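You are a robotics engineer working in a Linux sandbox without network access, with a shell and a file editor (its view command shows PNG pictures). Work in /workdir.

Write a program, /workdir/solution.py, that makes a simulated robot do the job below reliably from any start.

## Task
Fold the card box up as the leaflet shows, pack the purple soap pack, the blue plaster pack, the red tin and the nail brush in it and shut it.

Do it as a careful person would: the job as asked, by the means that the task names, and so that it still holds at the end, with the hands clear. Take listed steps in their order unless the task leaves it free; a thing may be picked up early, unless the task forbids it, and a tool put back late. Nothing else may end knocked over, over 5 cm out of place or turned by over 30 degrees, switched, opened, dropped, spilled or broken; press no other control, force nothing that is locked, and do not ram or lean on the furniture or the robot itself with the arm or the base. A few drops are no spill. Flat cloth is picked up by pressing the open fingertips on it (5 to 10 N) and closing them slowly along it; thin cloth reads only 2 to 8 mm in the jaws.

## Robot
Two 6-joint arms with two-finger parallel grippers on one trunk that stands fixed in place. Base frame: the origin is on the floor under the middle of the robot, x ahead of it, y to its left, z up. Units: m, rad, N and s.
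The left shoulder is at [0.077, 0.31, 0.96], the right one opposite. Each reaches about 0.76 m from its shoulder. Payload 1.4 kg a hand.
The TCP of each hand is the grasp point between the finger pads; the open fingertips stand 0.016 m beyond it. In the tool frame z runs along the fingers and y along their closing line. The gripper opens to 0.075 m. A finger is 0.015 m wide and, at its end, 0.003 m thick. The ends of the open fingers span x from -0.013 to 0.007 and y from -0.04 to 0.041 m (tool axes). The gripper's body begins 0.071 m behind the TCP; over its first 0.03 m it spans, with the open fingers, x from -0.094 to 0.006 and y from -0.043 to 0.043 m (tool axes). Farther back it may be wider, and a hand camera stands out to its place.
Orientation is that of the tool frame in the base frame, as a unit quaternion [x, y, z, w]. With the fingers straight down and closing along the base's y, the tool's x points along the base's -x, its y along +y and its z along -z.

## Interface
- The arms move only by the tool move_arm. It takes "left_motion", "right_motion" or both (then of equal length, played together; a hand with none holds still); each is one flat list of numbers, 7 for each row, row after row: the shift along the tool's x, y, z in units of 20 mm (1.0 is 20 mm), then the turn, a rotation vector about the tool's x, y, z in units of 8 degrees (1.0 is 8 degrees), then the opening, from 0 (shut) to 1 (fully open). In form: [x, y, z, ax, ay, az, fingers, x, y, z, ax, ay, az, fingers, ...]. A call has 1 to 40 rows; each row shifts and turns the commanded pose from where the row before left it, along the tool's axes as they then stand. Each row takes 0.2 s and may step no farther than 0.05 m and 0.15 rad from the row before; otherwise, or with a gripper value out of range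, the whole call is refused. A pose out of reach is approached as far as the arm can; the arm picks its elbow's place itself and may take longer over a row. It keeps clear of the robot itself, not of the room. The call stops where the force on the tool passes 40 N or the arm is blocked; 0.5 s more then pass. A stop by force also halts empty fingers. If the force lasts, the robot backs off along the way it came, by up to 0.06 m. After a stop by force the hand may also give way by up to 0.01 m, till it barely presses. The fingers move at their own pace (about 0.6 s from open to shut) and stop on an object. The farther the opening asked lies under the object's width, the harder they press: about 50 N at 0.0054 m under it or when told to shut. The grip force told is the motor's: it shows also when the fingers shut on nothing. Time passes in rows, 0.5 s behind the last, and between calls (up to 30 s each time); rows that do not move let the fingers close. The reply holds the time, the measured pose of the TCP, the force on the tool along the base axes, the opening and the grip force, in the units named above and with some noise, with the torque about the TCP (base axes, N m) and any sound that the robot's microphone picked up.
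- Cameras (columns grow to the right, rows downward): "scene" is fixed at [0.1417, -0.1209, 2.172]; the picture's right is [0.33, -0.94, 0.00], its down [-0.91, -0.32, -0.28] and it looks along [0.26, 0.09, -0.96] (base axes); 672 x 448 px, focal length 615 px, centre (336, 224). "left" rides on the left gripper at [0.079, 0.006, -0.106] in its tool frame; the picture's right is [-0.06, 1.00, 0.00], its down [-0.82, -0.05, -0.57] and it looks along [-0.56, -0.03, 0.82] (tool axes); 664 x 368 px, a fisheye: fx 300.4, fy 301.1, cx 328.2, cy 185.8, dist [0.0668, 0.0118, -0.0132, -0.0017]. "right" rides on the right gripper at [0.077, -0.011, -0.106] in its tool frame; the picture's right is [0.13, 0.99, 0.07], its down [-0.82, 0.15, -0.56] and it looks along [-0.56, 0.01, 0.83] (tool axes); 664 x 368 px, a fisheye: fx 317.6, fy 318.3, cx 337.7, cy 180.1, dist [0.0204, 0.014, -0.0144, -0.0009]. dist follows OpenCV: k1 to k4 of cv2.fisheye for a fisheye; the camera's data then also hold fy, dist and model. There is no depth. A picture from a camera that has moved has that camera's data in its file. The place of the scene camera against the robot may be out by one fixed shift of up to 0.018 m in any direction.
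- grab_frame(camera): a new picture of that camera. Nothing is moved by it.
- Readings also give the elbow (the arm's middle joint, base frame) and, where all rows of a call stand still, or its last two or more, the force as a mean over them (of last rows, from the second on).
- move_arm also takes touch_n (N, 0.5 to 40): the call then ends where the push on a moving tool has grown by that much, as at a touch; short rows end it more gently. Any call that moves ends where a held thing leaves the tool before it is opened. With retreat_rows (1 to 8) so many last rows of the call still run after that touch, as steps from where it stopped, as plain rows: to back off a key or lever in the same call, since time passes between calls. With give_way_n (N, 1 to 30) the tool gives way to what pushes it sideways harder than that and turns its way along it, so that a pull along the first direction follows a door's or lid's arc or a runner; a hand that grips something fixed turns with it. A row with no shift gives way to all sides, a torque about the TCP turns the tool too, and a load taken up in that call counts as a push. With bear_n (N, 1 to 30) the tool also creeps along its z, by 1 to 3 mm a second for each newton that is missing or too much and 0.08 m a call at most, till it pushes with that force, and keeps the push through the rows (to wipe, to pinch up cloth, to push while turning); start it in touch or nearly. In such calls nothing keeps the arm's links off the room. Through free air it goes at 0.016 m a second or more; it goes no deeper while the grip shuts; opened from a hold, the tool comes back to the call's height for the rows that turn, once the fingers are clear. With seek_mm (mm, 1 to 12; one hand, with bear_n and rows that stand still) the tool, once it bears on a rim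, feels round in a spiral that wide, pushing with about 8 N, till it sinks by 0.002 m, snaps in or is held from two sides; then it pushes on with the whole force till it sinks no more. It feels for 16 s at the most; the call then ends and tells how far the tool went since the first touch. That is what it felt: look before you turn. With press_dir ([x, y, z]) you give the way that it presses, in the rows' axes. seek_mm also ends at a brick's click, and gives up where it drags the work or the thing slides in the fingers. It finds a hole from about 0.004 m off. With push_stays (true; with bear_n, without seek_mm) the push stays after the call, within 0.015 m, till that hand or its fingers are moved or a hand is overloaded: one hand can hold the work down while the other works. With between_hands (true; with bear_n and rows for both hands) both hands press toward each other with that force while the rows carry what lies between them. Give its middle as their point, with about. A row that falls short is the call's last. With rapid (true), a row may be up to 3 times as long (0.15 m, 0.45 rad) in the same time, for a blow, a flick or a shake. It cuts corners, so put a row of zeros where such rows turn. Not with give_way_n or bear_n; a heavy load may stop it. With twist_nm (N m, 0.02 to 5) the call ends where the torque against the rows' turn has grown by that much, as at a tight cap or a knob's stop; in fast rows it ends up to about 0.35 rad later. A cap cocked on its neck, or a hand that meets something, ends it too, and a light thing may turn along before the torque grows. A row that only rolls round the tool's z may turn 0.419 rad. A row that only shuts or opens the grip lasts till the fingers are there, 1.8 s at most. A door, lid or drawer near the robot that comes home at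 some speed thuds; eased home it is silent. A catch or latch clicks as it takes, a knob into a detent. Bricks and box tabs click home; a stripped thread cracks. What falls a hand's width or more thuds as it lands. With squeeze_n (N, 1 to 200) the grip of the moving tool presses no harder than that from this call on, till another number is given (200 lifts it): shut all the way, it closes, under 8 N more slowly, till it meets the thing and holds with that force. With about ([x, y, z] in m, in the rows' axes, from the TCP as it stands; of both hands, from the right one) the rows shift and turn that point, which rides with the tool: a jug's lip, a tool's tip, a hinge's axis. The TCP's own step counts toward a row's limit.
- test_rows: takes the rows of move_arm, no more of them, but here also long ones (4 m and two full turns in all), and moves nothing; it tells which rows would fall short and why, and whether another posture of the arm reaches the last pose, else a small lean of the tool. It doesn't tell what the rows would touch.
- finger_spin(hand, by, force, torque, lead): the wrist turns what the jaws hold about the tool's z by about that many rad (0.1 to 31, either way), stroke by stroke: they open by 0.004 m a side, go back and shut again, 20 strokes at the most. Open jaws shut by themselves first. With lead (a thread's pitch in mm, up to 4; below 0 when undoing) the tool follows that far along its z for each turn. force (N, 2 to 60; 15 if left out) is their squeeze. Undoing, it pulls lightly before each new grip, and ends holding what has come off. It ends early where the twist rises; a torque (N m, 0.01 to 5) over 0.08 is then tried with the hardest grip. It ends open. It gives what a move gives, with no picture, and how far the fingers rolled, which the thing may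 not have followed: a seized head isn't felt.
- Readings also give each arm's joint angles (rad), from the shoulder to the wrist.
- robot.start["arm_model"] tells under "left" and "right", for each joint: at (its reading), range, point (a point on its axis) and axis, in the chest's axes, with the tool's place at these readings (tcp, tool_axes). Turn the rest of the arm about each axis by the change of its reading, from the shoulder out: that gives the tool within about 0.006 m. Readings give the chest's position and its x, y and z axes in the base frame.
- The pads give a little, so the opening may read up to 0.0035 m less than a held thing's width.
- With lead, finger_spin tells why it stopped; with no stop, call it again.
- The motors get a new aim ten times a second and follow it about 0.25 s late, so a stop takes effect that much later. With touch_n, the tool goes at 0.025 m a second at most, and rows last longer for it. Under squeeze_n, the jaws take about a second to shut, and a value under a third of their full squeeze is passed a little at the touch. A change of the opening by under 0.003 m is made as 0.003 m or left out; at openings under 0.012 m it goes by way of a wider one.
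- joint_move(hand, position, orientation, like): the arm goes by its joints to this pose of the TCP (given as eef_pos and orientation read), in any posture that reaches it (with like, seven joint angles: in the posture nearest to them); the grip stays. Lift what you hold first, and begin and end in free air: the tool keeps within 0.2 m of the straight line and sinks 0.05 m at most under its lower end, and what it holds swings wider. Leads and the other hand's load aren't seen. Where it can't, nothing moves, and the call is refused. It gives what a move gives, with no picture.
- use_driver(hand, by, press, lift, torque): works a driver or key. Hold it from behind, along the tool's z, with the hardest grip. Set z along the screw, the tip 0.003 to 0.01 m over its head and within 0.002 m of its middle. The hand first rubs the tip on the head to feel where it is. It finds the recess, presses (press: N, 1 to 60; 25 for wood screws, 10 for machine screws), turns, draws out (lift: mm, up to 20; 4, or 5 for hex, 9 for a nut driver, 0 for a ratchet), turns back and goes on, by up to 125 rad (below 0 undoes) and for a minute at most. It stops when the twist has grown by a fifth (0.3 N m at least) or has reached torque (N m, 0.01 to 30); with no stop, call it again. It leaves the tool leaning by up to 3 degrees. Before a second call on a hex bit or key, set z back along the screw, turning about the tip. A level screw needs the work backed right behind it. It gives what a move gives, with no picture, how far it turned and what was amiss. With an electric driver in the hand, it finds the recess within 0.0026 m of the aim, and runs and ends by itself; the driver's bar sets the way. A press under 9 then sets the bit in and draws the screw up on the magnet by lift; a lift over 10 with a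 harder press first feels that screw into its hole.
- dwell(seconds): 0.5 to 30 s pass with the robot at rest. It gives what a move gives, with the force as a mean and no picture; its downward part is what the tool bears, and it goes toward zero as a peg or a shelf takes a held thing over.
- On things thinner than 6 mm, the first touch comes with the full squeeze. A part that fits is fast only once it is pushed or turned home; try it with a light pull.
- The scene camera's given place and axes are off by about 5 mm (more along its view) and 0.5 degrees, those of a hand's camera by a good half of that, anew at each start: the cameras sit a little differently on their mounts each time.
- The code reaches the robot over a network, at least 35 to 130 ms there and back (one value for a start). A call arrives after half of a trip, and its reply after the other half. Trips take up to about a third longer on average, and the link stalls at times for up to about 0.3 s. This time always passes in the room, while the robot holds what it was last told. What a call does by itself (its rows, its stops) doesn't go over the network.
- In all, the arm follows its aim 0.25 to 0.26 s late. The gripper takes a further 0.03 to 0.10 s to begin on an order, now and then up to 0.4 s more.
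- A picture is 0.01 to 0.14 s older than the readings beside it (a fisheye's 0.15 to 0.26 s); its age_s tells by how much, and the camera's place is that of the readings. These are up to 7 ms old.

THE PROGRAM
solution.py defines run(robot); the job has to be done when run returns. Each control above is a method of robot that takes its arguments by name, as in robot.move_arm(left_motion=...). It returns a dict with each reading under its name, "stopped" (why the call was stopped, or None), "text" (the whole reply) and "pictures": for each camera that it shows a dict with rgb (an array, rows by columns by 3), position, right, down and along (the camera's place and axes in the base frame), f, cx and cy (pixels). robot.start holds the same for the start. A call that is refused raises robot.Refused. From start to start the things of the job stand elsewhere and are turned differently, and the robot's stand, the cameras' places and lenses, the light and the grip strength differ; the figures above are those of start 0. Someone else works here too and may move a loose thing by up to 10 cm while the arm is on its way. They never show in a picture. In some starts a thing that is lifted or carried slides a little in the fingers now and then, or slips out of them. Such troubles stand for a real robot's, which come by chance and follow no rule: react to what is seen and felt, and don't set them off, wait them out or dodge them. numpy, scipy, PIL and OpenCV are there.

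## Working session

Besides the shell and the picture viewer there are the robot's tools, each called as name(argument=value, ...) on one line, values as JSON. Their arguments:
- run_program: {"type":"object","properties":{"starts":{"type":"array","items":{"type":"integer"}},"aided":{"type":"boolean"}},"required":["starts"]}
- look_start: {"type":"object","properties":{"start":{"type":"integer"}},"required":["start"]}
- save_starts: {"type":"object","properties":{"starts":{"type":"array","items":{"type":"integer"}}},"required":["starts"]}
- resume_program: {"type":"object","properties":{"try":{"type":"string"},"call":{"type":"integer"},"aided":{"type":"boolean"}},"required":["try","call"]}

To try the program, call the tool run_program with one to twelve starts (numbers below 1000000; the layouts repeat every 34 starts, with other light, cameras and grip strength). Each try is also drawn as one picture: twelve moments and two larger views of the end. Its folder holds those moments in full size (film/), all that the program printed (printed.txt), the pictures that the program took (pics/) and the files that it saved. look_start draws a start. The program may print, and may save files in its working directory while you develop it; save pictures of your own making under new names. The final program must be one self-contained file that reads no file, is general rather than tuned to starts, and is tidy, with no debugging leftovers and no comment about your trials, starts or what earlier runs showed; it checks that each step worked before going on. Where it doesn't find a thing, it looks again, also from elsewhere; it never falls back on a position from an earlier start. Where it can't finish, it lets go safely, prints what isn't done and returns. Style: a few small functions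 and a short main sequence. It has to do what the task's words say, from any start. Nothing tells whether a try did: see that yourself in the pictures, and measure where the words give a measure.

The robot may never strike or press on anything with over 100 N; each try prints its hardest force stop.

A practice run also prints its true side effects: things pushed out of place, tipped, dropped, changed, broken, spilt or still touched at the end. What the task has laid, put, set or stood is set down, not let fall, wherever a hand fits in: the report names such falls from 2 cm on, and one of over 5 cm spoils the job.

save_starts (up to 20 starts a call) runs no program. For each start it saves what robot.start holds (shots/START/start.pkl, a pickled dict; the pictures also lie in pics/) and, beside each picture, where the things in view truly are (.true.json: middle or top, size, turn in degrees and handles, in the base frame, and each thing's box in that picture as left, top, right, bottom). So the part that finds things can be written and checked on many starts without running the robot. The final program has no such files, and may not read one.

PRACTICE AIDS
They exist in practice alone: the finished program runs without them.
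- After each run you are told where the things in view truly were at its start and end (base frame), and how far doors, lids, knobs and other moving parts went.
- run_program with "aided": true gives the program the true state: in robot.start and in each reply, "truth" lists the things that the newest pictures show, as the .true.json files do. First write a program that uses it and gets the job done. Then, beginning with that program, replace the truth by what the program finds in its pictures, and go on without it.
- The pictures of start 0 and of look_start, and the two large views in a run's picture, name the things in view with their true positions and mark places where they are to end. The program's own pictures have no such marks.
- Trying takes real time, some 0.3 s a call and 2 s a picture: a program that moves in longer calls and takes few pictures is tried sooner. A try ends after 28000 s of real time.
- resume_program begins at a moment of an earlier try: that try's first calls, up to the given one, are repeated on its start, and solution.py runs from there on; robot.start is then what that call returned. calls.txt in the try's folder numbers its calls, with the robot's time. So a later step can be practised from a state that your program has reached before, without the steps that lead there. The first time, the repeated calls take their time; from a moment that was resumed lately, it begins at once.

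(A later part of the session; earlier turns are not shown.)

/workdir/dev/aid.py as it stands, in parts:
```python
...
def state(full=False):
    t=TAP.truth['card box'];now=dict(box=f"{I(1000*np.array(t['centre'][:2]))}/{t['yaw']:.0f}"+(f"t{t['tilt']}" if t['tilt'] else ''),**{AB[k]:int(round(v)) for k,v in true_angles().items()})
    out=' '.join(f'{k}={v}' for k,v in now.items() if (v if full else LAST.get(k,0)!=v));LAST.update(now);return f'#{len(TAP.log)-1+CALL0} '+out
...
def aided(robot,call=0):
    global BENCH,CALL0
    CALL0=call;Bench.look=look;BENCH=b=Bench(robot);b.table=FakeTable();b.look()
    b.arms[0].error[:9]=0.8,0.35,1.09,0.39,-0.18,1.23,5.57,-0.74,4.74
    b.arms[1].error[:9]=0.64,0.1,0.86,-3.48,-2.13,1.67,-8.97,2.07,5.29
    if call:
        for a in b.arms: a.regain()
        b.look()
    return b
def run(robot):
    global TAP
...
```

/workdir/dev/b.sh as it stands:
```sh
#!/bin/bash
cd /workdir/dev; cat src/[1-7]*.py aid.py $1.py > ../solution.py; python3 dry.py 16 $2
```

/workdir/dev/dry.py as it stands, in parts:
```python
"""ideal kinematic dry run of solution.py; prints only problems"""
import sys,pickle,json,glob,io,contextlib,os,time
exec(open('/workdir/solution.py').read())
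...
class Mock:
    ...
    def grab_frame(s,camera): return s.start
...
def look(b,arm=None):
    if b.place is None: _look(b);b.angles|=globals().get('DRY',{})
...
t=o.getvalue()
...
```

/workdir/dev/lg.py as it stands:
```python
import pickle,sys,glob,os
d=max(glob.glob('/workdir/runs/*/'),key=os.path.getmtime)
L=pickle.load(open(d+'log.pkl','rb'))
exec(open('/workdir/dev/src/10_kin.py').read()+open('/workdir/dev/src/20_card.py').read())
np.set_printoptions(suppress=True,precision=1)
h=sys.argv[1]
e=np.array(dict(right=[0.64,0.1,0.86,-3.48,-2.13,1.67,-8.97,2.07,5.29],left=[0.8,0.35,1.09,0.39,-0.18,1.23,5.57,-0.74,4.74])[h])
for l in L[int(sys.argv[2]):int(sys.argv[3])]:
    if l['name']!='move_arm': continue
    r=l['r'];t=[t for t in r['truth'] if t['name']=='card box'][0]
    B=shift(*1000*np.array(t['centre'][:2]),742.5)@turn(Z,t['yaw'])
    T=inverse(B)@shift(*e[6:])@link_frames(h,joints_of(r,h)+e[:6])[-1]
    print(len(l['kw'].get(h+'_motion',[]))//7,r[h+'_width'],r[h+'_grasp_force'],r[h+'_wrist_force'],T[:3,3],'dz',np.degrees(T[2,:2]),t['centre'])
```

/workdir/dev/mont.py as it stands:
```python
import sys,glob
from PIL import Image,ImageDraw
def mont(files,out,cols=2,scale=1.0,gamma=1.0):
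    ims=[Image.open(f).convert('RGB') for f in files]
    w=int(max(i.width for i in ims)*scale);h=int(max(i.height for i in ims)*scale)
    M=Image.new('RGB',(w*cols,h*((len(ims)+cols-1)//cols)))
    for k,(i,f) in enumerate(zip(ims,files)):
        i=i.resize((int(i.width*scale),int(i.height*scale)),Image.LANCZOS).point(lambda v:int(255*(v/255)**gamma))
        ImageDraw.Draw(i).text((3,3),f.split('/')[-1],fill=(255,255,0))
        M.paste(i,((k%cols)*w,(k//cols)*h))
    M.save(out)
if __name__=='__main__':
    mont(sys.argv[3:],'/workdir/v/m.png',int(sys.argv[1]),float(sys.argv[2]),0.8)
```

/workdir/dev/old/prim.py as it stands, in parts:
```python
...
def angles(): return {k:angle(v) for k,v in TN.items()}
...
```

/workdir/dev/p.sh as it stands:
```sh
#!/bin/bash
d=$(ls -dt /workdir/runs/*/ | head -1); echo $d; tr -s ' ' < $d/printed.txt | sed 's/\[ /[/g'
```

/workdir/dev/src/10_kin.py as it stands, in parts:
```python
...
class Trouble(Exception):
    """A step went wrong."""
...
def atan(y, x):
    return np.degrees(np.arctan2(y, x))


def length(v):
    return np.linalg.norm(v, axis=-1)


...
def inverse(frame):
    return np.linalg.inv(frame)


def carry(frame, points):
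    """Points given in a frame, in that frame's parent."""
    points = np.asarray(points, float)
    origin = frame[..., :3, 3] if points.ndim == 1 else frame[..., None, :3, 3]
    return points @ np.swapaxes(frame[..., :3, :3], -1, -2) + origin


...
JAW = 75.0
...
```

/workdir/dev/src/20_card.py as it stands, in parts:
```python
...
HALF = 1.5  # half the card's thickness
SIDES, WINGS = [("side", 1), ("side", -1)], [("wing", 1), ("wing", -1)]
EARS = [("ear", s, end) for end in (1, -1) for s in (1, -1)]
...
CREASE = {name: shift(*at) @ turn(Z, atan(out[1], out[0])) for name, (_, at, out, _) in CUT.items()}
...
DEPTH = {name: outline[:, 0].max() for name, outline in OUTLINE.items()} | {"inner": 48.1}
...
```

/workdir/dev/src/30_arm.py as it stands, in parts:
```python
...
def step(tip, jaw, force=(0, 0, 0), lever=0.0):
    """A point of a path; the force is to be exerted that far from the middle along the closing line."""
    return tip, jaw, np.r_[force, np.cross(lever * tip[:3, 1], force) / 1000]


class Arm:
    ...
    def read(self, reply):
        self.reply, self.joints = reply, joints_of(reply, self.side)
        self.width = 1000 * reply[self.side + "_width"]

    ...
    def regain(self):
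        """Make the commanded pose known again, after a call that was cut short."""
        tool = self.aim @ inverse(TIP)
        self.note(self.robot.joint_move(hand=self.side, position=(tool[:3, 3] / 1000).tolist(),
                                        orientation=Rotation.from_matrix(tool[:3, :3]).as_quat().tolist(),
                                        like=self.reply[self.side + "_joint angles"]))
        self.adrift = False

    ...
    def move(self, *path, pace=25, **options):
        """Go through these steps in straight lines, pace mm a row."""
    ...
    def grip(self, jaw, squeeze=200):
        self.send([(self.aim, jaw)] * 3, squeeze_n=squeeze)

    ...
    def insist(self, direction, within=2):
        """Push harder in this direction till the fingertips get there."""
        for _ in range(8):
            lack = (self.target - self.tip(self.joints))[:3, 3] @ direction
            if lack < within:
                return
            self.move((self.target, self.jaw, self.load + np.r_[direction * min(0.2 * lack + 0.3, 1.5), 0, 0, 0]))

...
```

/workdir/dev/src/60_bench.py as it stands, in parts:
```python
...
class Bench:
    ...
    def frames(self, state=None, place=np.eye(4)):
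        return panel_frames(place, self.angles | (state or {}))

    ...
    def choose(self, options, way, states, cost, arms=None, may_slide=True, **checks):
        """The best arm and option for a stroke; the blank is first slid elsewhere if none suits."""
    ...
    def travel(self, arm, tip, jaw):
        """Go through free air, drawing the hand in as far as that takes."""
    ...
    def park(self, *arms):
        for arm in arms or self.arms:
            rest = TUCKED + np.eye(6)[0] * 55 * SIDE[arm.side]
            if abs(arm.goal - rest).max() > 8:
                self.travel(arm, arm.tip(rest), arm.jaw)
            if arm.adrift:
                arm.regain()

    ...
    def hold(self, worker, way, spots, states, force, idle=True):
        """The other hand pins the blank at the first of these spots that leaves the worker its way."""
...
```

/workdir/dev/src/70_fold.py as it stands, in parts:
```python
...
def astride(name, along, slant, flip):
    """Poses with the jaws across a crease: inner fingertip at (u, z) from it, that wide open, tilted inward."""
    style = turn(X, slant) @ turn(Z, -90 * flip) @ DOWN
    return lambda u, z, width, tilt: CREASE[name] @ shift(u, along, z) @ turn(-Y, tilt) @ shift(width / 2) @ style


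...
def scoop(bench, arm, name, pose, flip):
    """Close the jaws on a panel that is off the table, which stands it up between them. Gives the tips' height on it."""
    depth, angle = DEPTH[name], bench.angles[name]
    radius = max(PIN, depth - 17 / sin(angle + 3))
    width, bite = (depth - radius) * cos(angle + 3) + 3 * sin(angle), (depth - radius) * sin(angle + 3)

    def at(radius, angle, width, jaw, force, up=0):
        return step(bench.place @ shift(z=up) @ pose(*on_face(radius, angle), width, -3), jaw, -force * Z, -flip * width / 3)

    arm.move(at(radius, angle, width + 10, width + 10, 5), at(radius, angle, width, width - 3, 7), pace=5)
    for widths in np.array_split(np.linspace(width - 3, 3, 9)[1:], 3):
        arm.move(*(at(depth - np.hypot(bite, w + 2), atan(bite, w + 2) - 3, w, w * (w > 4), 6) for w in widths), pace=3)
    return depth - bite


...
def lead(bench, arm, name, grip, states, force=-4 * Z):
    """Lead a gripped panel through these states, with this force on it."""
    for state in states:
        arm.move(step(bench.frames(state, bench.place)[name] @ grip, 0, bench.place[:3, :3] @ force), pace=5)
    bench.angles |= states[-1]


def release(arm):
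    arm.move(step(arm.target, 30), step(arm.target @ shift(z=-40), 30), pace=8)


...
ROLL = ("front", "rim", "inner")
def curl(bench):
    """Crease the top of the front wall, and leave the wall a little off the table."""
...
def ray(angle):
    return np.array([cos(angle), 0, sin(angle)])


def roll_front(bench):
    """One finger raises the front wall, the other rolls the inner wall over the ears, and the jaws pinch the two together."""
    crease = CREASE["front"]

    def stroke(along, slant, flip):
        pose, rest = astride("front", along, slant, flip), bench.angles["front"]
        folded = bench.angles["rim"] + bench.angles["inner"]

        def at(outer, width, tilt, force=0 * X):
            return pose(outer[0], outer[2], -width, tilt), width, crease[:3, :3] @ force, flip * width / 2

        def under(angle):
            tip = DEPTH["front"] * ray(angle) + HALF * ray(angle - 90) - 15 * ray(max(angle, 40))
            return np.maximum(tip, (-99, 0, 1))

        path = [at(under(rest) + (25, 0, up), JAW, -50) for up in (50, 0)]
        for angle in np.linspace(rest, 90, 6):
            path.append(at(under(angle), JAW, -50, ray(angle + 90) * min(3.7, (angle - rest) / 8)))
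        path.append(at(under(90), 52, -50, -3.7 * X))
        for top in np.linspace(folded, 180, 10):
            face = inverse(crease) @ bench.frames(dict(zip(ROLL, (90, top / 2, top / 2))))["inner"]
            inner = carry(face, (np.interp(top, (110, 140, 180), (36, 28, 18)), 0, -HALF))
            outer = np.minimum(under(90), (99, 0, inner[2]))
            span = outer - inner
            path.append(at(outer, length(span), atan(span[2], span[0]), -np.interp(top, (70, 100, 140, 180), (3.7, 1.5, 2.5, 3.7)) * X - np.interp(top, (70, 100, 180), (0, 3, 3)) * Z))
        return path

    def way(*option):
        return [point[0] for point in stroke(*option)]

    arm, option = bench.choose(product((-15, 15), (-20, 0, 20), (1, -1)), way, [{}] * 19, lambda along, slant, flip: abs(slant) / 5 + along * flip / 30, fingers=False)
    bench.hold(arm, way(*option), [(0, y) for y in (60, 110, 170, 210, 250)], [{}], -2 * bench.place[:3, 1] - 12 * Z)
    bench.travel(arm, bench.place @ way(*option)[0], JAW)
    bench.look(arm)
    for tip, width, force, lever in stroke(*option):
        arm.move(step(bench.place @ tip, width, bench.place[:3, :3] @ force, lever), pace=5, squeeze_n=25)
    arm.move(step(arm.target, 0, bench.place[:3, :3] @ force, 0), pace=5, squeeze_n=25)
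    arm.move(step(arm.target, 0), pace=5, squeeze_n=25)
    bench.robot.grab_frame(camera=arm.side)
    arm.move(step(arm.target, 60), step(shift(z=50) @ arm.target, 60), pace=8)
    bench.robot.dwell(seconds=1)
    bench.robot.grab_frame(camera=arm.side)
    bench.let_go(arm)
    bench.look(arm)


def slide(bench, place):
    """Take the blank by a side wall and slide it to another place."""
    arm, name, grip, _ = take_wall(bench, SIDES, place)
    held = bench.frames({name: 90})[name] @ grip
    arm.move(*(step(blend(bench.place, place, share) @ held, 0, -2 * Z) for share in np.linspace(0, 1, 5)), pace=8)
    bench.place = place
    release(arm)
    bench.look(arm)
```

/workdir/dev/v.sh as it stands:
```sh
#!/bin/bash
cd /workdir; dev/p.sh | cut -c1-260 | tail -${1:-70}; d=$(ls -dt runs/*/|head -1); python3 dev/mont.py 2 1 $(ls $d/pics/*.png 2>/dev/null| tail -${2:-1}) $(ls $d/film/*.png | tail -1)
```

```bash
cd /workdir/dev; python3 - <<'E'
s=open('src/70_fold.py').read()
s=s.replace("[{}] * 19","[dict.fromkeys(ROLL, 0)] * 19")
open('src/70_fold.py','w').write(s)
s=open('aid.py').read()
s=s.replace("        for a in b.arms: a.regain()\n","""        for a in b.arms:
            try: a.regain()
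            except robot.Refused: a.adrift=True
""")
open('aid.py','w').write(s)
E
./b.sh e1 v
```

```text
CHOSE take_wall right ('inner', 0, 0, -1, 54)
CHOSE hold left (0, 35, 0, 70)
CHOSE roll_front right (15, 0, -1)
CHOSE hold left (1, 5, 0, 0)
dry ok 1
```

resume_program(try="042_start16", call=138, aided=true)

```text
start 16: the program ran to its end; ended at 407 s after 2 calls; force stops 0; side effects: cw kit inner is still touched; picture: runs/044_start16/film.png
truly, at the start (base frame, m): card box middle [0.412, -0.129, 0.742], turned 1.0 degrees; purple soap pack middle [0.484, 0.269, 0.752], turned 66.0 degrees; card box inside top [0.412, -0.127, 0.744], turned 1.0 degrees; blue plaster pack middle [0.373, -0.433, 0.75], turned -16.0 degrees; red tin middle [0.596, 0.329, 0.75], turned -70.0 degrees; nail brush middle [0.553, -0.408, 0.752], turned 9.0 degrees; card box lid flap middle [0.408, 0.178, 0.742], turned to 0.0 degrees (shut 90.0, open 0.0); card box inner wall middle [0.414, -0.294, 0.742], turned to -0.0 degrees (shut 90.0, open 0.0); card box left front ear middle [0.291, -0.238, 0.742], turned to -0.0 degrees (shut 90.0, open 0.0); card box wall top middle [0.414, -0.265, 0.742], turned to -0.0 degrees (shut 90.0, open 0.0); card box left lid wing middle [0.297, 0.082, 0.742], turned to 0.0 degrees (shut 90.0, open 0.0); card box front wall middle [0.413, -0.236, 0.742], turned to -0.0 degrees (shut 90.0, open 0.0); card box lid middle [0.409, 0.08, 0.742], turned to 0.0 degrees (shut 90.0, open 0.0)
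truly, at the end (base frame, m): card box middle [0.456, -0.06, 0.743], turned -13.0 degrees; purple soap pack middle [0.498, 0.326, 0.752], turned 79.0 degrees; card box inside top [0.457, -0.059, 0.744], turned -13.0 degrees; blue plaster pack middle [0.373, -0.433, 0.75], turned -16.0 degrees; red tin middle [0.596, 0.329, 0.75], turned -70.0 degrees; nail brush middle [0.553, -0.408, 0.752], turned 9.0 degrees; card box inner wall middle [0.429, -0.183, 0.77], turned to 105.5 degrees (shut 90.0, open 0.0); card box front wall middle [0.433, -0.165, 0.745], turned to 4.5 degrees (shut 90.0, open 0.0); card box wall top middle [0.426, -0.193, 0.748], turned to 11.3 degrees (shut 90.0, open 0.0); card box left front ear middle [0.355, -0.12, 0.78], turned to 85.0 degrees (shut 90.0, open 0.0); card box left side middle [0.348, -0.036, 0.764], turned to 57.4 degrees (shut 90.0, open 0.0); card box right side middle [0.561, -0.084, 0.766], turned to 65.3 degrees (shut 90.0, open 0.0); card box left back ear middle [0.39, 0.039, 0.779], turned to 80.6 degrees (shut 90.0, open 0.0); card box right back ear middle [0.555, 0.006, 0.777], turned to 73.5 degrees (shut 90.0, open 0.0); card box back wall middle [0.48, 0.044, 0.743], turned to -0.0 degrees (shut 90.0, open 0.0); card box lid middle [0.502, 0.144, 0.743], turned to -0.0 degrees (shut 90.0, open 0.0)
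truly, parts that move: card box lid flap turns from 90 (shut) to 0 (open) degrees: 0 at the start, 0 to 0 on the way, 0 at the end; card box inner wall turns from 90 (shut) to 0 (open) degrees: -0 at the start, -0 to 105.5 on the way, 105.5 at the end; card box left front ear turns from 90 (shut) to 0 (open) degrees: -0 at the start, -0 to 85 on the way, 85 at the end; card box wall top turns from 90 (shut) to 0 (open) degrees: -0 at the start, -0 to 11.6 on the way, 11.3 at the end; card box left lid wing turns from 90 (shut) to 0 (open) degrees: 0 at the start, 0 to 0 on the way, 0 at the end; card box front wall turns from 90 (shut) to 0 (open) degrees: -0 at the start, -0 to 4.5 on the way, 4.5 at the end; card box lid turns from 90 (shut) to 0 (open) degrees: 0 at the start, 0 to 0 on the way, -0 at the end; card box left side turns from 90 (shut) to 0 (open) degrees: 57.4 at the start, 57.4 to 57.4 on the way, 57.4 at the end
```

```bash
cd /workdir; dev/v.sh 60 2
```

```text
/workdir/runs/044_start16/
 File "solution.py", line 805, in run
 File "solution.py", line 814, in main
 File "solution.py", line 573, in release
 File "solution.py", line 776, in move
 File "solution.py", line 305, in move
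 File "solution.py", line 259, in aim_for
<run_path>.Trouble: out of the right hand's reach
END #139 box=456,-60/-13 fw=4 wt=11 iw=105 rs=65 rbe=74 rfe=76 ls=57 lbe=81 lfe=85
 
```

```bash
cd /workdir/dev; tail -2 ../runs/042_start16/calls.txt | cut -c1-200; python3 - <<'E'
s=open('dry.py').read()
s=s.replace("        s.T={h:","""        if 'TRY' in globals():
            d=glob.glob(f'/workdir/runs/{TRY[0]}_*')[0];L=pickle.load(open(d+'/log.pkl','rb'))
            last=int(re.findall(r'END #(\\d+)',open(d+'/printed.txt').read())[0]);L=L[:len(L)-(last-TRY[1])]
            s.start=s.start|{k:v for k,v in L[-1]['r'].items() if k!='pictures'}|{'truth':list({t['name']:t for l in L for t in l['r'].get('truth',[])}.values())}
        s.T={h:""").replace("import sys,","import re,sys,")
open('dry.py','w').write(s)
E
cat > e1.py <<'E'
TRY=('042',138)
def main(robot):
    b=aided(robot,TRY[1]);a=b.arms[1]
    lead(b,a,'inner',inverse(b.frames({},b.place)['inner'])@a.target,[dict(zip(ROLL,(0,3,70)))],-Z)
    release(a);b.park();b.look()
    curl(b);b.park();print('==',state(True))
    roll_front(b);print('==',state(True))
E
./b.sh e1 v
```

```text
137 403.9 s move_arm
138 406.0 s move_arm
CHOSE take_wall right ('inner', 0, 0, -1, 30)
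CHOSE hold left (0, 20, -25, 35)
CHOSE roll_front right (15, 0, -1)
CHOSE hold left (0, 5, 0, 70)
dry ok 1
```

resume_program(try="042_start16", call=138, aided=true)

```text
start 16: the program ran to its end; ended at 427 s after 10 calls; force stops 0; side effects: cw kit inner is still touched; picture: runs/045_start16/film.png
truly, at the start (base frame, m): card box middle [0.412, -0.129, 0.742], turned 1.0 degrees; purple soap pack middle [0.484, 0.269, 0.752], turned 66.0 degrees; card box inside top [0.412, -0.127, 0.744], turned 1.0 degrees; blue plaster pack middle [0.373, -0.433, 0.75], turned -16.0 degrees; red tin middle [0.596, 0.329, 0.75], turned -70.0 degrees; nail brush middle [0.553, -0.408, 0.752], turned 9.0 degrees; card box lid flap middle [0.408, 0.178, 0.742], turned to 0.0 degrees (shut 90.0, open 0.0); card box inner wall middle [0.414, -0.294, 0.742], turned to -0.0 degrees (shut 90.0, open 0.0); card box left front ear middle [0.291, -0.238, 0.742], turned to -0.0 degrees (shut 90.0, open 0.0); card box wall top middle [0.414, -0.265, 0.742], turned to -0.0 degrees (shut 90.0, open 0.0); card box left lid wing middle [0.297, 0.082, 0.742], turned to 0.0 degrees (shut 90.0, open 0.0); card box front wall middle [0.413, -0.236, 0.742], turned to -0.0 degrees (shut 90.0, open 0.0); card box lid middle [0.409, 0.08, 0.742], turned to 0.0 degrees (shut 90.0, open 0.0)
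truly, at the end (base frame, m): card box middle [0.469, -0.054, 0.743], turned -14.0 degrees; purple soap pack middle [0.498, 0.326, 0.752], turned 79.0 degrees; card box inside top [0.47, -0.053, 0.744], turned -14.0 degrees; blue plaster pack middle [0.373, -0.433, 0.75], turned -16.0 degrees; red tin middle [0.596, 0.329, 0.75], turned -70.0 degrees; nail brush middle [0.553, -0.408, 0.752], turned 9.0 degrees; card box inner wall middle [0.434, -0.194, 0.768], turned to 77.7 degrees (shut 90.0, open 0.0); card box wall top middle [0.436, -0.186, 0.743], turned to 2.2 degrees (shut 90.0, open 0.0); card box front wall middle [0.443, -0.158, 0.742], turned to -0.0 degrees (shut 90.0, open 0.0); card box left front ear middle [0.367, -0.112, 0.78], turned to 84.9 degrees (shut 90.0, open 0.0); card box right front ear middle [0.527, -0.157, 0.777], turned to 74.8 degrees (shut 90.0, open 0.0); card box left side middle [0.362, -0.028, 0.764], turned to 57.4 degrees (shut 90.0, open 0.0); card box right side middle [0.573, -0.08, 0.766], turned to 65.3 degrees (shut 90.0, open 0.0); card box left back ear middle [0.405, 0.047, 0.779], turned to 80.5 degrees (shut 90.0, open 0.0); card box right back ear middle [0.57, 0.01, 0.777], turned to 73.4 degrees (shut 90.0, open 0.0); card box back wall middle [0.495, 0.05, 0.742], turned to -0.0 degrees (shut 90.0, open 0.0)
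truly, parts that move: card box lid flap turns from 90 (shut) to 0 (open) degrees: 0 at the start, 0 to 0 on the way, 0 at the end; card box inner wall turns from 90 (shut) to 0 (open) degrees: -0 at the start, -0 to 105.4 on the way, 77.7 at the end; card box left front ear turns from 90 (shut) to 0 (open) degrees: -0 at the start, -0 to 85 on the way, 84.9 at the end; card box wall top turns from 90 (shut) to 0 (open) degrees: -0 at the start, -0.1 to 11.6 on the way, 2.2 at the end; card box left lid wing turns from 90 (shut) to 0 (open) degrees: 0 at the start, 0 to 0 on the way, 0 at the end; card box front wall turns from 90 (shut) to 0 (open) degrees: -0 at the start, -0 to 4.5 on the way, -0 at the end; card box lid turns from 90 (shut) to 0 (open) degrees: 0 at the start, 0 to 0 on the way, 0 at the end; card box left side turns from 90 (shut) to 0 (open) degrees: 57.4 at the start, 57.4 to 57.4 on the way, 57.4 at the end
```

```bash
cd /workdir; dev/v.sh 60 2
```

```text
/workdir/runs/045_start16/
lead #140 box=469,-47/-14 fw=1 wt=2 iw=57 rs=65 rbe=74 ls=57 lbe=81 lfe=85 |r -14,-148,40 e6,11,-4 F-1,-5,8 w3.4
release #141 box=469,-46/-14 wt=1 iw=56 |r -15,-155,82 e4,12,-1 F-1,-5,8 w30.1
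CHOSE take_wall right ('inner', 0.2, 0, -1, 30)
scoop #145 box=468,-49/-14 fw=0 wt=0 iw=59 |r -22,-161,23 e-3,-1,-1 F0,0,-8 w11.5
scoop #146 iw=68 |r -23,-156,24 e-4,0,-1 F0,0,-8 w8.4
 >> stopped in row 3 (right hand): the held thing left the tool; the commanded pose is now the measured one
 File "solution.py", line 805, in run
 File "solution.py", line 816, in main
 File "solution.py", line 667, in curl
 File "solution.py", line 558, in take_wall
 File "solution.py", line 536, in scoop
 File "solution.py", line 776, in move
 File "solution.py", line 308, in move
 File "solution.py", line 296, in send
 File "solution.py", line 275, in note
<run_path>.Trouble: stopped in row 3 (right hand): the held thing left the tool; the commanded pose is now the
END #147 box=469,-54/-14 wt=2 iw=78 rs=65 rbe=73 ls=57 lbe=80 lfe=85
 
```

```bash
cd /workdir; python3 dev/lg.py right 7 20; python3 - <<'E'
import pickle,glob,numpy as np
for d in sorted(glob.glob('runs/0*/log.pkl')):
    L=pickle.load(open(d,'rb'))
    for k,l in enumerate(L):
        if 'left the tool' in str(l['r'].get('stopped')) and 'kw' in l:
            h='right' if 'right_motion' in l['kw'] else 'left';p=L[k-1]['r']
            print(d[5:8],l['r']['stopped'][:18],p.get(h+'_width'),p.get(h+'_grasp_force'),'->',l['r'][h+'_width'],l['r'][h+'_grasp_force'],(75*np.array(l['kw'][h+'_motion'][6::7])).round(1)[:12])
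E
```

```text
14 0.0115 10.5 [-1.9, 0.0, 6.5] [ -21.2 -158.2   22.9] dz [1.  2.8] [0.468, -0.049, 0.743]
4 0.0084 7.8 [-2.0, -0.7, 6.0] [ -21.8 -153.3   24. ] dz [1.2 3.6] [0.468, -0.049, 0.743]
4 0.0047 2.4 [-0.2, 0.2, 2.2] [ -21.4 -145.2   25.8] dz [0.7 3.8] [0.469, -0.054, 0.743]
011 stopped in row 6 ( 0.0282 17.2 -> 0.0025 19.2 [0. 0. 0. 0. 0. 0.]
035 stopped in row 12  0.0499 0.0 -> 0.0047 3.8 [46.  42.1 38.1 34.1 30.1 26.2 22.2 18.2 13.9  9.5  5.2  5.2]
045 stopped in row 3 ( 0.0084 7.8 -> 0.0047 2.4 [6.4 5.6 4.7 4.7]
```

```bash
cd /workdir/dev
sed -i 's/w \* (w > 4)/w * (w > 12)/; s/at(radius, angle, width, width - 3, 7), pace=5)/at(radius, angle, width, max(width - 3, 14), 7), pace=5)/' src/70_fold.py
tail -9 ../runs/045_start16/calls.txt | tr '\n' ';'
cat > e1.py <<'E'
TRY=('045',143)
DRY={SIDES[0]:65,SIDES[1]:57,'inner':55}|dict(zip(EARS,(74,81,75,85)))
def main(robot):
    b=aided(robot,TRY[1])
    curl(b);b.park();print('==',state(True))
    roll_front(b);print('==',state(True))
E
./b.sh e1 v
```

```text
139 406.7 s joint_move;140 409.6 s move_arm;141 412.1 s move_arm;142 415.7 s move_arm;143 416.6 s joint_move;144 420.7 s move_arm;145 424.1 s move_arm;146 425.5 s move_arm;147 426.9 s move_arm;CHOSE take_wall right ('inner', 0.2, 0, -1, 30)
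CHOSE hold left (0, 20, -25, 35)
CHOSE roll_front right (15, 0, -1)
CHOSE hold left (0, 20, 0, 35)
dry ok 1
```

resume_program(try="045_start16", call=143, aided=true)

```text
start 16: the program ran to its end; ended at 527 s after 52 calls; force stops 0; side effects: none; picture: runs/046_start16/film.png
truly, at the start (base frame, m): card box middle [0.412, -0.129, 0.742], turned 1.0 degrees; purple soap pack middle [0.484, 0.269, 0.752], turned 66.0 degrees; card box inside top [0.412, -0.127, 0.744], turned 1.0 degrees; blue plaster pack middle [0.373, -0.433, 0.75], turned -16.0 degrees; red tin middle [0.596, 0.329, 0.75], turned -70.0 degrees; nail brush middle [0.553, -0.408, 0.752], turned 9.0 degrees; card box lid flap middle [0.408, 0.178, 0.742], turned to 0.0 degrees (shut 90.0, open 0.0); card box inner wall middle [0.414, -0.294, 0.742], turned to -0.0 degrees (shut 90.0, open 0.0); card box left front ear middle [0.291, -0.238, 0.742], turned to -0.0 degrees (shut 90.0, open 0.0); card box wall top middle [0.414, -0.265, 0.742], turned to -0.0 degrees (shut 90.0, open 0.0); card box left lid wing middle [0.297, 0.082, 0.742], turned to 0.0 degrees (shut 90.0, open 0.0); card box front wall middle [0.413, -0.236, 0.742], turned to -0.0 degrees (shut 90.0, open 0.0); card box lid middle [0.409, 0.08, 0.742], turned to 0.0 degrees (shut 90.0, open 0.0)
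truly, at the end (base frame, m): card box middle [0.467, -0.051, 0.743], turned -14.0 degrees; purple soap pack middle [0.498, 0.326, 0.752], turned 79.0 degrees; card box inside top [0.468, -0.049, 0.744], turned -14.0 degrees; blue plaster pack middle [0.373, -0.433, 0.75], turned -16.0 degrees; red tin middle [0.596, 0.329, 0.75], turned -70.0 degrees; nail brush middle [0.553, -0.408, 0.752], turned 9.0 degrees
truly, parts that move: card box lid flap turns from 90 (shut) to 0 (open) degrees: 0 at the start, 0 to 0 on the way, 0 at the end; card box inner wall turns from 90 (shut) to 0 (open) degrees: -0 at the start, -0 to 105.4 on the way, 55.8 at the end; card box left front ear turns from 90 (shut) to 0 (open) degrees: -0 at the start, -0 to 145.4 on the way, 85.7 at the end; card box wall top turns from 90 (shut) to 0 (open) degrees: -0 at the start, -5 to 11.6 on the way, -0.8 at the end; card box left lid wing turns from 90 (shut) to 0 (open) degrees: 0 at the start, 0 to 0.1 on the way, 0.1 at the end; card box front wall turns from 90 (shut) to 0 (open) degrees: -0 at the start, -0 to 96.3 on the way, 53.3 at the end; card box lid turns from 90 (shut) to 0 (open) degrees: 0 at the start, 0 to 0 on the way, 0 at the end; card box left side turns from 90 (shut) to 0 (open) degrees: 57.4 at the start, 57.4 to 76.9 on the way, 69.7 at the end
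```

```bash
cd /workdir; dev/v.sh 60 2
```

```text
/workdir/runs/046_start16/
CHOSE take_wall right ('inner', 0.2, 0, -1, 30)
scoop #147 box=467,-51/-14 iw=50 rs=65 rbe=74 rfe=75 ls=57 lbe=80 lfe=85 |r -22,-165,18 e-4,-5,-5 F0,0,-5 w16.1
scoop #148 box=468,-54/-14 iw=82 rbe=73 |r -22,-149,27 e-3,8,2 F0,-1,-12 w2.5
scoop #149 wt=1 |r -22,-148,27 e-3,5,0 F-1,0,-11 w2.5
scoop #150 wt=2 iw=83 |r -22,-148,27 e-3,2,-2 F-1,0,-10 w2.5
lead #151 box=467,-54/-14 iw=74 |r -23,-152,27 e-4,-5,-4 F1,0,0 w2.5
CHOSE hold left (0, 20, -25, 35)
lead #155 box=467,-52/-14 fw=13 iw=65 |r -24,-145,41 e-5,-2,-5 F0,0,2 w2.5
lead #156 fw=29 iw=54 |r -24,-137,56 e-5,-3,-4 F0,0,3 w2.5
lead #157 fw=45 iw=46 |r -23,-123,69 e-5,-2,-3 F0,2,3 w2.5
lead #158 fw=58 wt=1 iw=41 |r -24,-109,78 e-5,-4,-3 F1,2,4 w2.5
lead #159 fw=29 iw=51 |r -22,-140,56 e-3,-2,-2 F1,0,2 w2.5
release #160 fw=26 |r -22,-143,96 e-3,2,-1 F1,-1,4 w29.8
== #163 box=466,-52/-14 fw=26 wt=1 iw=51 rs=65 rbe=73 rfe=75 ls=57 lbe=80 lfe=85
CHOSE roll_front right (15, 0, -1)
CHOSE hold left (0, 20, 0, 35)
roll_front #168 |r 13,-119,87 e-2,-2,-3 F0,0,0 w74.7
roll_front #169 |r 13,-119,38 e-2,-2,-2 F0,0,0 w74.7
roll_front #170 |r 14,-95,40 e-1,-3,0 F0,1,-1 w74.7
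roll_front #171 fw=37 |r 14,-88,49 e-1,-1,-1 F0,2,1 w75.0
roll_front #172 fw=46 |r 14,-83,56 e-1,-2,0 F0,4,1 w75.0
roll_front #173 fw=56 |r 13,-78,59 e-2,-3,-1 F0,5,0 w75.0
roll_front #174 fw=66 |r 14,-71,63 e-1,-5,0 F0,6,0 w75.0
roll_front #175 fw=81 lfe=89 |r 13,-62,65 e-2,-3,0 F0,5,-1 w75.0
roll_front #176 box=467,-51/-14 fw=70 wt=-5 iw=78 ls=58 lfe=86 |r 14,-74,57 e-1,-8,1 F1,7,0 w57.0
roll_front #177 fw=66 wt=-3 iw=77 |r 14,-77,57 e-1,-10,-1 F2,8,1 w56.7
roll_front #178 wt=-2 iw=86 rs=66 lfe=88 |r 14,-74,54 e-1,-10,0 F0,8,-2 w54.2
roll_front #179 fw=71 iw=92 rs=67 ls=61 lfe=98 |r 14,-69,50 e-1,-6,0 F0,5,-3 w52.4
roll_front #180 fw=81 wt=-3 rs=68 ls=63 lfe=114 |r 15,-62,48 e0,0,3 F0,3,-6 w52.7
roll_front #181 fw=90 rs=73 ls=69 lfe=132 |r 15,-54,45 e0,8,4 F-1,1,-6 w52.7
roll_front #182 fw=96 wt=-2 rs=79 ls=76 lfe=145 |r 16,-50,41 e1,16,4 F-1,0,-8 w52.4
roll_front #183 iw=91 ls=77 |r 15,-49,41 e0,20,8 F-1,0,-9 w52.1
roll_front #184 |r 16,-50,42 e1,23,10 F0,1,-9 w52.1
roll_front #185 fw=95 iw=92 ls=76 lfe=144 |r 16,-51,41 e1,25,10 F0,0,-7 w52.1
roll_front #186 |r 17,-52,42 e2,26,9 F0,0,-5 w51.8
roll_front #187 fw=94 |r 17,-52,42 e2,26,9 F0,0,-5 w51.8
roll_front #188 |r 17,-55,42 e2,23,9 F0,-3,-3 w51.8
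roll_front #190 fw=53 wt=-1 iw=56 rs=74 ls=70 lfe=86 |r 14,-82,80 e-1,-4,-3 F0,0,2 w60.1
== #195 box=467,-51/-14 fw=53 wt=-1 iw=56 rs=74 rbe=73 rfe=76 ls=70 lbe=80 lfe=86
END #195 box=467,-51/-14 fw=53 wt=-1 iw=56 rs=74 rbe=73 rfe=76 ls=70 lbe=80 lfe=86
 
```

```bash
cd /workdir/dev
python3 - <<'E'
s=open('src/70_fold.py').read()
a=s.index('def roll_front');b=s.index('def slide')
s=s[:a]+'''def roll_front(bench):
    """One finger raises the front wall, the other rolls the inner wall over the ears, and the jaws pinch the two together."""
    crease = CREASE["front"]

    def under(angle):
        return np.maximum(DEPTH["front"] * ray(angle) + HALF * ray(angle - 90) - 16 * ray(max(angle, 40)), (-99, 0, 1))

    def stroke(along, slant, flip):
        pose, rest = astride("front", along, slant, flip), bench.angles["front"]

        def at(outer, width, tilt, force=0 * X):
            return pose(outer[0], outer[2], -width, tilt), width, crease[:3, :3] @ force, flip * width / 2

        path = [at(under(rest) + (25, 0, up), JAW, -50) for up in (50, 0)]
        for angle in np.linspace(rest, 90, 4):
            path.append(at(under(angle), JAW, -55, ray(angle + 90) * min(3.7, (angle - rest) / 8)))
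        for rim, fold in [(0, fold) for fold in np.linspace(bench.angles["inner"], 143, 7)] + [(25, 135), (63, 117)]:
            face = inverse(crease) @ bench.frames(dict(zip(ROLL, (90, rim, fold))))["inner"]
            span = under(90) - carry(face, (np.interp(rim + fold, (120, 180), (28, 20)), 0, -HALF))
            path.append(at(under(90), length(span), atan(span[2], span[0]), -np.interp(rim + fold, (60, 100, 180), (0, 4, 4)) * Z))
        return path

    def way(*option):
        return [point[0] for point in stroke(*option)]

    arm, option = bench.choose(product((-15, 15), (-20, 0, 20), (1, -1)), way, [dict.fromkeys(ROLL, 0)] * 15, lambda along, slant, flip: abs(slant) / 5 + along * flip / 30, fingers=False)
    bench.hold(arm, way(*option), [(0, y) for y in (60, 110, 170, 210, 250)], [{}], -2 * bench.place[:3, 1] - 12 * Z)
    bench.travel(arm, bench.place @ way(*option)[0], JAW)
    bench.look(arm)
    path, inward = stroke(*option), bench.place[:3, 1]
    arm.move(*(step(bench.place @ tip, width, bench.place[:3, :3] @ force, lever) for tip, width, force, lever in path[:6]), pace=7)
    arm.insist(inward)
    for tip, width, force, lever in path[6:]:
        arm.move(step(bench.place @ tip, width * (width > 12), force + (arm.load[:3] @ inward) * inward), pace=5, squeeze_n=30)
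        arm.insist(inward, 3)
        arm.insist(-inward, 3)
    arm.grip(0, 30)
    arm.move(step(arm.target, 0, -12 * Z), pace=5)
    arm.grip(0)
    arm.move(step(arm.target, 0, -12 * Z), pace=5)
    bench.robot.grab_frame(camera=arm.side)


'''+s[b:]
open('src/70_fold.py','w').write(s)
E
cat > e1.py <<'E'
TRY=('046',195)
DRY={SIDES[0]:74,SIDES[1]:70,'inner':56,'front':53}|dict(zip(EARS,(73,80,76,86)))
def main(robot):
    b=aided(robot,TRY[1])
    roll_front(b);print('==',state(True))
E
./b.sh e1 v
```

```text
CHOSE roll_front right (15, 0, -1)
CHOSE hold left (0, 20, 0, 35)
dry ok 0
```

resume_program(try="046_start16", call=195, aided=true)

```text
start 16: the program ran to its end; ended at 582 s after 41 calls; force stops 0; side effects: cw kit is still touched; picture: runs/047_start16/film.png
truly, at the start (base frame, m): card box middle [0.412, -0.129, 0.742], turned 1.0 degrees; purple soap pack middle [0.484, 0.269, 0.752], turned 66.0 degrees; card box inside top [0.412, -0.127, 0.744], turned 1.0 degrees; blue plaster pack middle [0.373, -0.433, 0.75], turned -16.0 degrees; red tin middle [0.596, 0.329, 0.75], turned -70.0 degrees; nail brush middle [0.553, -0.408, 0.752], turned 9.0 degrees; card box lid flap middle [0.408, 0.178, 0.742], turned to 0.0 degrees (shut 90.0, open 0.0); card box inner wall middle [0.414, -0.294, 0.742], turned to -0.0 degrees (shut 90.0, open 0.0); card box left front ear middle [0.291, -0.238, 0.742], turned to -0.0 degrees (shut 90.0, open 0.0); card box wall top middle [0.414, -0.265, 0.742], turned to -0.0 degrees (shut 90.0, open 0.0); card box left lid wing middle [0.297, 0.082, 0.742], turned to 0.0 degrees (shut 90.0, open 0.0); card box front wall middle [0.413, -0.236, 0.742], turned to -0.0 degrees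 (shut 90.0, open 0.0); card box lid middle [0.409, 0.08, 0.742], turned to 0.0 degrees (shut 90.0, open 0.0)
truly, at the end (base frame, m): card box middle [0.467, -0.051, 0.742], turned -14.0 degrees; purple soap pack middle [0.498, 0.326, 0.752], turned 79.0 degrees; card box inside top [0.468, -0.05, 0.744], turned -14.0 degrees; blue plaster pack middle [0.373, -0.433, 0.75], turned -16.0 degrees; red tin middle [0.596, 0.329, 0.75], turned -70.0 degrees; nail brush middle [0.553, -0.408, 0.752], turned 9.0 degrees; card box front wall middle [0.443, -0.15, 0.759], turned to 40.5 degrees (shut 90.0, open 0.0); card box back wall middle [0.494, 0.053, 0.742], turned to 0.0 degrees (shut 90.0, open 0.0); card box wall top middle [0.437, -0.171, 0.778], turned to 0.3 degrees (shut 90.0, open 0.0); card box inner wall middle [0.439, -0.164, 0.803], turned to 71.9 degrees (shut 90.0, open 0.0); card box left back ear middle [0.411, 0.048, 0.776], turned to 80.5 degrees (shut 90.0, open 0.0); card box right back ear middle [0.564, 0.013, 0.775], turned to 73.4 degrees (shut 90.0, open 0.0); card box left front ear middle [0.372, -0.11, 0.777], turned to 85.7 degrees (shut 90.0, open 0.0); card box left side middle [0.365, -0.026, 0.766], turned to 69.2 degrees (shut 90.0, open 0.0); card box right side middle [0.568, -0.077, 0.767], turned to 73.0 degrees (shut 90.0, open 0.0); card box lid middle [0.518, 0.151, 0.742], turned to -0.0 degrees (shut 90.0, open 0.0)
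truly, parts that move: card box lid flap turns from 90 (shut) to 0 (open) degrees: 0 at the start, 0 to 0 on the way, 0 at the end; card box inner wall turns from 90 (shut) to 0 (open) degrees: -0 at the start, -0 to 145.7 on the way, 71.9 at the end; card box left front ear turns from 90 (shut) to 0 (open) degrees: -0 at the start, -0 to 145.4 on the way, 85.7 at the end; card box wall top turns from 90 (shut) to 0 (open) degrees: -0 at the start, -5 to 8.8 on the way, 0.3 at the end; card box left lid wing turns from 90 (shut) to 0 (open) degrees: 0 at the start, 0 to 0.1 on the way, 0.1 at the end; card box front wall turns from 90 (shut) to 0 (open) degrees: -0 at the start, -0 to 96.3 on the way, 40.5 at the end; card box lid turns from 90 (shut) to 0 (open) degrees: 0 at the start, 0 to 0 on the way, -0 at the end; card box right front ear turns from 90 (shut) to 0 (open) degrees: 74.9 at the start, 72.2 to 135.3 on the way, 72.2 at the end
```

```bash
cd /workdir; dev/v.sh 60 1
```

```text
/workdir/runs/047_start16/
CHOSE roll_front right (15, 0, -1)
CHOSE hold left (0, 20, 0, 35)
roll_front #202 box=467,-51/-14 fw=86 wt=-1 iw=55 rs=70 rbe=73 rfe=88 ls=70 lbe=80 lfe=89 |r 16,-61,66 e1,1,0 F0,3,1 w75.0
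roll_front #203 fw=92 iw=52 rs=71 rfe=96 lfe=97 |r 12,-68,55 e-3,3,0 F0,1,1 w46.8
insist #204 |r 13,-69,54 e-2,2,-1 F0,1,1 w46.8
roll_front #205 fw=93 wt=1 iw=56 rfe=99 lfe=100 |r 13,-66,53 e-2,3,2 F0,2,-2 w43.7
insist #206 fw=92 iw=58 rfe=98 lfe=99 |r 13,-67,53 e-2,2,1 F0,1,-2 w43.7
roll_front #207 fw=94 wt=3 iw=61 rs=72 rfe=104 ls=71 lfe=105 |r 14,-65,52 e-1,3,4 F0,2,-5 w40.9
insist #208 iw=63 rfe=103 lfe=104 |r 14,-66,52 e-1,2,3 F0,1,-4 w40.9
roll_front #209 fw=95 wt=4 iw=66 rs=73 rfe=106 ls=72 lfe=107 |r 14,-66,52 e-1,2,7 F0,2,-8 w35.7
roll_front #210 iw=67 rfe=107 lfe=108 |r 14,-66,54 e-1,3,12 F0,3,-11 w30.4
insist #211 wt=5 rs=74 ls=73 lfe=109 |r 14,-66,53 e-1,3,12 F0,2,-11 w30.4
insist #212 iw=68 rfe=108 |r 14,-66,53 e-1,3,12 F0,1,-11 w30.7
insist #213 iw=69 |r 14,-67,53 e-1,2,11 F0,0,-10 w30.7
roll_front #214 wt=4 iw=72 ls=74 lfe=110 |r 14,-67,54 e-1,4,15 F0,0,-12 w25.4
insist #215 |r 15,-67,55 e0,4,16 F0,-1,-12 w25.4
insist #216 fw=94 iw=73 rfe=107 lfe=109 |r 15,-69,54 e0,2,15 F0,-2,-13 w25.4
roll_front #217 iw=75 rs=75 |r 16,-72,55 e1,2,19 F-1,-2,-15 w19.5
roll_front #218 fw=88 iw=78 rs=74 rfe=99 ls=73 lfe=102 |r 16,-77,58 e1,-1,22 F-1,-2,-16 w13.9
roll_front #219 fw=22 wt=8 iw=102 rfe=76 ls=70 lfe=71 |r 14,-125,35 e-1,-46,0 F-1,2,-4 w0.0
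insist #220 fw=21 wt=7 iw=99 |r 14,-125,35 e-1,-47,0 F-1,4,-4 w0.0
insist #221 |r 14,-125,35 e-1,-46,0 F-1,5,-6 w0.0
insist #222 fw=22 iw=103 |r 14,-123,34 e-1,-45,0 F-1,7,-6 w0.0
insist #223 wt=8 iw=108 lfe=75 |r 14,-121,34 e-1,-42,-1 F-1,8,-5 w0.0
insist #224 fw=23 iw=112 rfe=79 lfe=79 |r 14,-119,34 e-1,-40,-1 F-1,9,-6 w0.0
insist #225 fw=39 wt=9 iw=146 rfe=99 lfe=98 |r 14,-82,29 e-1,-3,-6 F1,5,-2 w0.0
insist #226 fw=40 wt=0 iw=72 rs=73 rfe=76 ls=69 lfe=86 |r 18,-51,25 e3,28,-9 F0,1,0 w0.0
insist #227 |r 19,-52,26 e4,27,-9 F0,0,-1 w0.0
insist #228 |r 19,-58,25 e4,21,-9 F0,-1,0 w0.0
insist #229 |r 18,-65,26 e3,13,-8 F0,-1,0 w0.0
insist #230 |r 15,-75,25 e0,4,-10 F0,-1,-1 w0.0
insist #231 |r 15,-80,23 e0,-1,-11 F0,-1,-1 w0.0
roll_front #233 rfe=72 |r 11,-81,2 e-4,-3,-33 F1,0,-4 w0.0
roll_front #235 |r 14,-80,0 e-1,-1,-34 F0,0,-3 w0.0
== #236 box=467,-51/-14 fw=40 iw=72 rs=73 rbe=73 rfe=72 ls=69 lbe=80 lfe=86
END #236 box=467,-51/-14 fw=40 iw=72 rs=73 rbe=73 rfe=72 ls=69 lbe=80 lfe=86
 
```

```bash
cd /workdir/dev
python3 - <<'E'
s=open('src/70_fold.py').read()
s=s.replace("np.linspace(rest, 90, 4)","np.linspace(rest, 80, 4)").replace("JAW, -55, ray","JAW, -50 - 15 * (angle > 65), ray")
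s=s.replace("""            face = inverse(crease) @ bench.frames(dict(zip(ROLL, (90, rim, fold))))["inner"]
            span = under(90) - carry(face, (np.interp(rim + fold, (120, 180), (28, 20)), 0, -HALF))
            path.append(at(under(90), length""","""            front = np.interp(rim + fold, (125, 170), (80, 90))
            face = inverse(crease) @ bench.frames(dict(zip(ROLL, (front, rim, fold))))["inner"]
            span = under(front) - carry(face, (np.interp(rim + fold, (120, 180), (28, 22)), 0, -HALF))
            path.append(at(under(front), length""").replace("(60, 100, 180), (0, 4, 4))","(55, 75, 180), (0, 4, 4))")
s=s.replace("""        arm.insist(inward, 3)
        arm.insist(-inward, 3)
""","""        if arm.width < 1:
            raise Trouble("the fingers slid off the wall")
        arm.insist(inward, 3)
        arm.insist(-inward, 3)
""")
open('src/70_fold.py','w').write(s)
E
./b.sh e1 v
```

```text
CHOSE roll_front right (-15, 0, -1)
CHOSE hold left (0, 20, -25, 0)
dry ok 0
```

resume_program(try="046_start16", call=195, aided=true)

```text
start 16: the program ran to its end; ended at 567 s after 23 calls; force stops 0; side effects: cw kit is still touched; cw kit inner is still touched; picture: runs/048_start16/film.png
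truly, at the start (base frame, m): card box middle [0.412, -0.129, 0.742], turned 1.0 degrees; purple soap pack middle [0.484, 0.269, 0.752], turned 66.0 degrees; card box inside top [0.412, -0.127, 0.744], turned 1.0 degrees; blue plaster pack middle [0.373, -0.433, 0.75], turned -16.0 degrees; red tin middle [0.596, 0.329, 0.75], turned -70.0 degrees; nail brush middle [0.553, -0.408, 0.752], turned 9.0 degrees; card box lid flap middle [0.408, 0.178, 0.742], turned to 0.0 degrees (shut 90.0, open 0.0); card box inner wall middle [0.414, -0.294, 0.742], turned to -0.0 degrees (shut 90.0, open 0.0); card box left front ear middle [0.291, -0.238, 0.742], turned to -0.0 degrees (shut 90.0, open 0.0); card box wall top middle [0.414, -0.265, 0.742], turned to -0.0 degrees (shut 90.0, open 0.0); card box left lid wing middle [0.297, 0.082, 0.742], turned to 0.0 degrees (shut 90.0, open 0.0); card box front wall middle [0.413, -0.236, 0.742], turned to -0.0 degrees (shut 90.0, open 0.0); card box lid middle [0.409, 0.08, 0.742], turned to 0.0 degrees (shut 90.0, open 0.0)
truly, at the end (base frame, m): card box middle [0.467, -0.051, 0.742], turned -14.0 degrees; purple soap pack middle [0.498, 0.326, 0.752], turned 79.0 degrees; card box inside top [0.468, -0.05, 0.744], turned -14.0 degrees; blue plaster pack middle [0.373, -0.433, 0.75], turned -16.0 degrees; red tin middle [0.596, 0.329, 0.75], turned -70.0 degrees; nail brush middle [0.553, -0.408, 0.752], turned 9.0 degrees; card box inner wall middle [0.438, -0.167, 0.783], turned to 102.1 degrees (shut 90.0, open 0.0); card box wall top middle [0.435, -0.18, 0.762], turned to 7.8 degrees (shut 90.0, open 0.0); card box back wall middle [0.493, 0.053, 0.743], turned to 0.0 degrees (shut 90.0, open 0.0); card box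 front wall middle [0.441, -0.154, 0.752], turned to 21.0 degrees (shut 90.0, open 0.0); card box left front ear middle [0.37, -0.116, 0.776], turned to 73.7 degrees (shut 90.0, open 0.0); card box left back ear middle [0.411, 0.048, 0.776], turned to 80.5 degrees (shut 90.0, open 0.0); card box right back ear middle [0.563, 0.013, 0.775], turned to 73.4 degrees (shut 90.0, open 0.0); card box right front ear middle [0.52, -0.153, 0.775], turned to 75.9 degrees (shut 90.0, open 0.0); card box left side middle [0.365, -0.026, 0.767], turned to 69.7 degrees (shut 90.0, open 0.0); card box right side middle [0.568, -0.077, 0.767], turned to 73.9 degrees (shut 90.0, open 0.0)
truly, parts that move: card box lid flap turns from 90 (shut) to 0 (open) degrees: 0 at the start, 0 to 0 on the way, 0 at the end; card box inner wall turns from 90 (shut) to 0 (open) degrees: -0 at the start, -0 to 102.2 on the way, 102.1 at the end; card box left front ear turns from 90 (shut) to 0 (open) degrees: -0 at the start, -0 to 105.5 on the way, 73.7 at the end; card box wall top turns from 90 (shut) to 0 (open) degrees: -0 at the start, -0.8 to 7.8 on the way, 7.8 at the end; card box left lid wing turns from 90 (shut) to 0 (open) degrees: 0 at the start, 0 to 0.1 on the way, 0.1 at the end; card box front wall turns from 90 (shut) to 0 (open) degrees: -0 at the start, -0 to 91.9 on the way, 21 at the end; card box lid turns from 90 (shut) to 0 (open) degrees: 0 at the start, 0 to 0 on the way, -0 at the end; card box left back ear turns from 90 (shut) to 0 (open) degrees: 80.5 at the start, 80.5 to 80.5 on the way, 80.5 at the end
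```

```bash
cd /workdir; dev/v.sh 60 1
```

```text
/workdir/runs/048_start16/
CHOSE roll_front right (-15, 0, -1)
CHOSE hold left (0, 20, -25, 0)
roll_front #202 box=467,-51/-14 fw=75 wt=-1 iw=56 rs=70 rbe=73 rfe=84 ls=70 lbe=80 lfe=86 |r -14,-73,67 e1,0,-2 F0,3,3 w75.0
roll_front #203 fw=83 wt=0 iw=55 rfe=87 lfe=87 |r -17,-78,54 e-2,3,-2 F1,1,2 w46.5
roll_front #204 fw=84 wt=2 iw=62 lfe=88 |r -18,-77,51 e-3,2,-2 F-1,2,-3 w43.7
roll_front #205 fw=87 wt=3 iw=65 rfe=94 lfe=95 |r -18,-73,50 e-3,4,0 F0,1,-4 w40.9
insist #206 fw=86 iw=66 rfe=93 lfe=94 |r -18,-74,50 e-3,3,0 F0,1,-4 w40.9
roll_front #207 fw=90 iw=67 rs=71 rfe=99 lfe=100 |r -17,-71,52 e-2,6,5 F0,1,-5 w34.4
insist #208 iw=68 |r -16,-71,52 e-1,5,5 F0,0,-5 w34.4
insist #209 fw=89 rfe=98 |r -16,-73,51 e-1,3,5 F0,0,-5 w34.4
insist #210 iw=69 ls=71 lfe=99 |r -16,-74,51 e-1,3,5 F0,-1,-6 w34.4
roll_front #211 iw=71 rs=72 lfe=100 |r -17,-73,53 e-2,3,10 F0,0,-9 w31.0
insist #212 fw=88 lfe=99 |r -16,-74,53 e-1,2,10 F0,-1,-8 w31.0
roll_front #213 fw=92 iw=72 rs=73 rfe=104 ls=72 lfe=105 |r -16,-71,54 e-1,6,14 F0,-1,-11 w25.1
insist #214 fw=91 iw=73 rfe=103 |r -15,-74,53 e0,4,14 F0,-1,-12 w25.1
insist #215 wt=4 lfe=104 |r -15,-75,53 e0,2,13 F0,-2,-12 w25.4
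roll_front #216 iw=74 rfe=104 ls=73 lfe=106 |r -15,-75,55 e0,3,18 F0,-2,-15 w18.6
roll_front #217 fw=87 iw=77 rfe=99 lfe=100 |r -15,-80,58 e0,-2,23 F-1,-3,-17 w14.3
roll_front #218 fw=21 wt=8 iw=102 rs=74 rfe=76 ls=70 lfe=74 |r -17,-126,36 e-2,-47,3 F0,3,0 w0.0
 File "solution.py", line 805, in run
 File "solution.py", line 815, in main
 File "solution.py", line 723, in roll_front
<run_path>.Trouble: the fingers slid off the wall
END #218 box=467,-51/-14 fw=21 wt=8 iw=102 rs=74 rbe=73 rfe=76 ls=70 lbe=80 lfe=74
 
```

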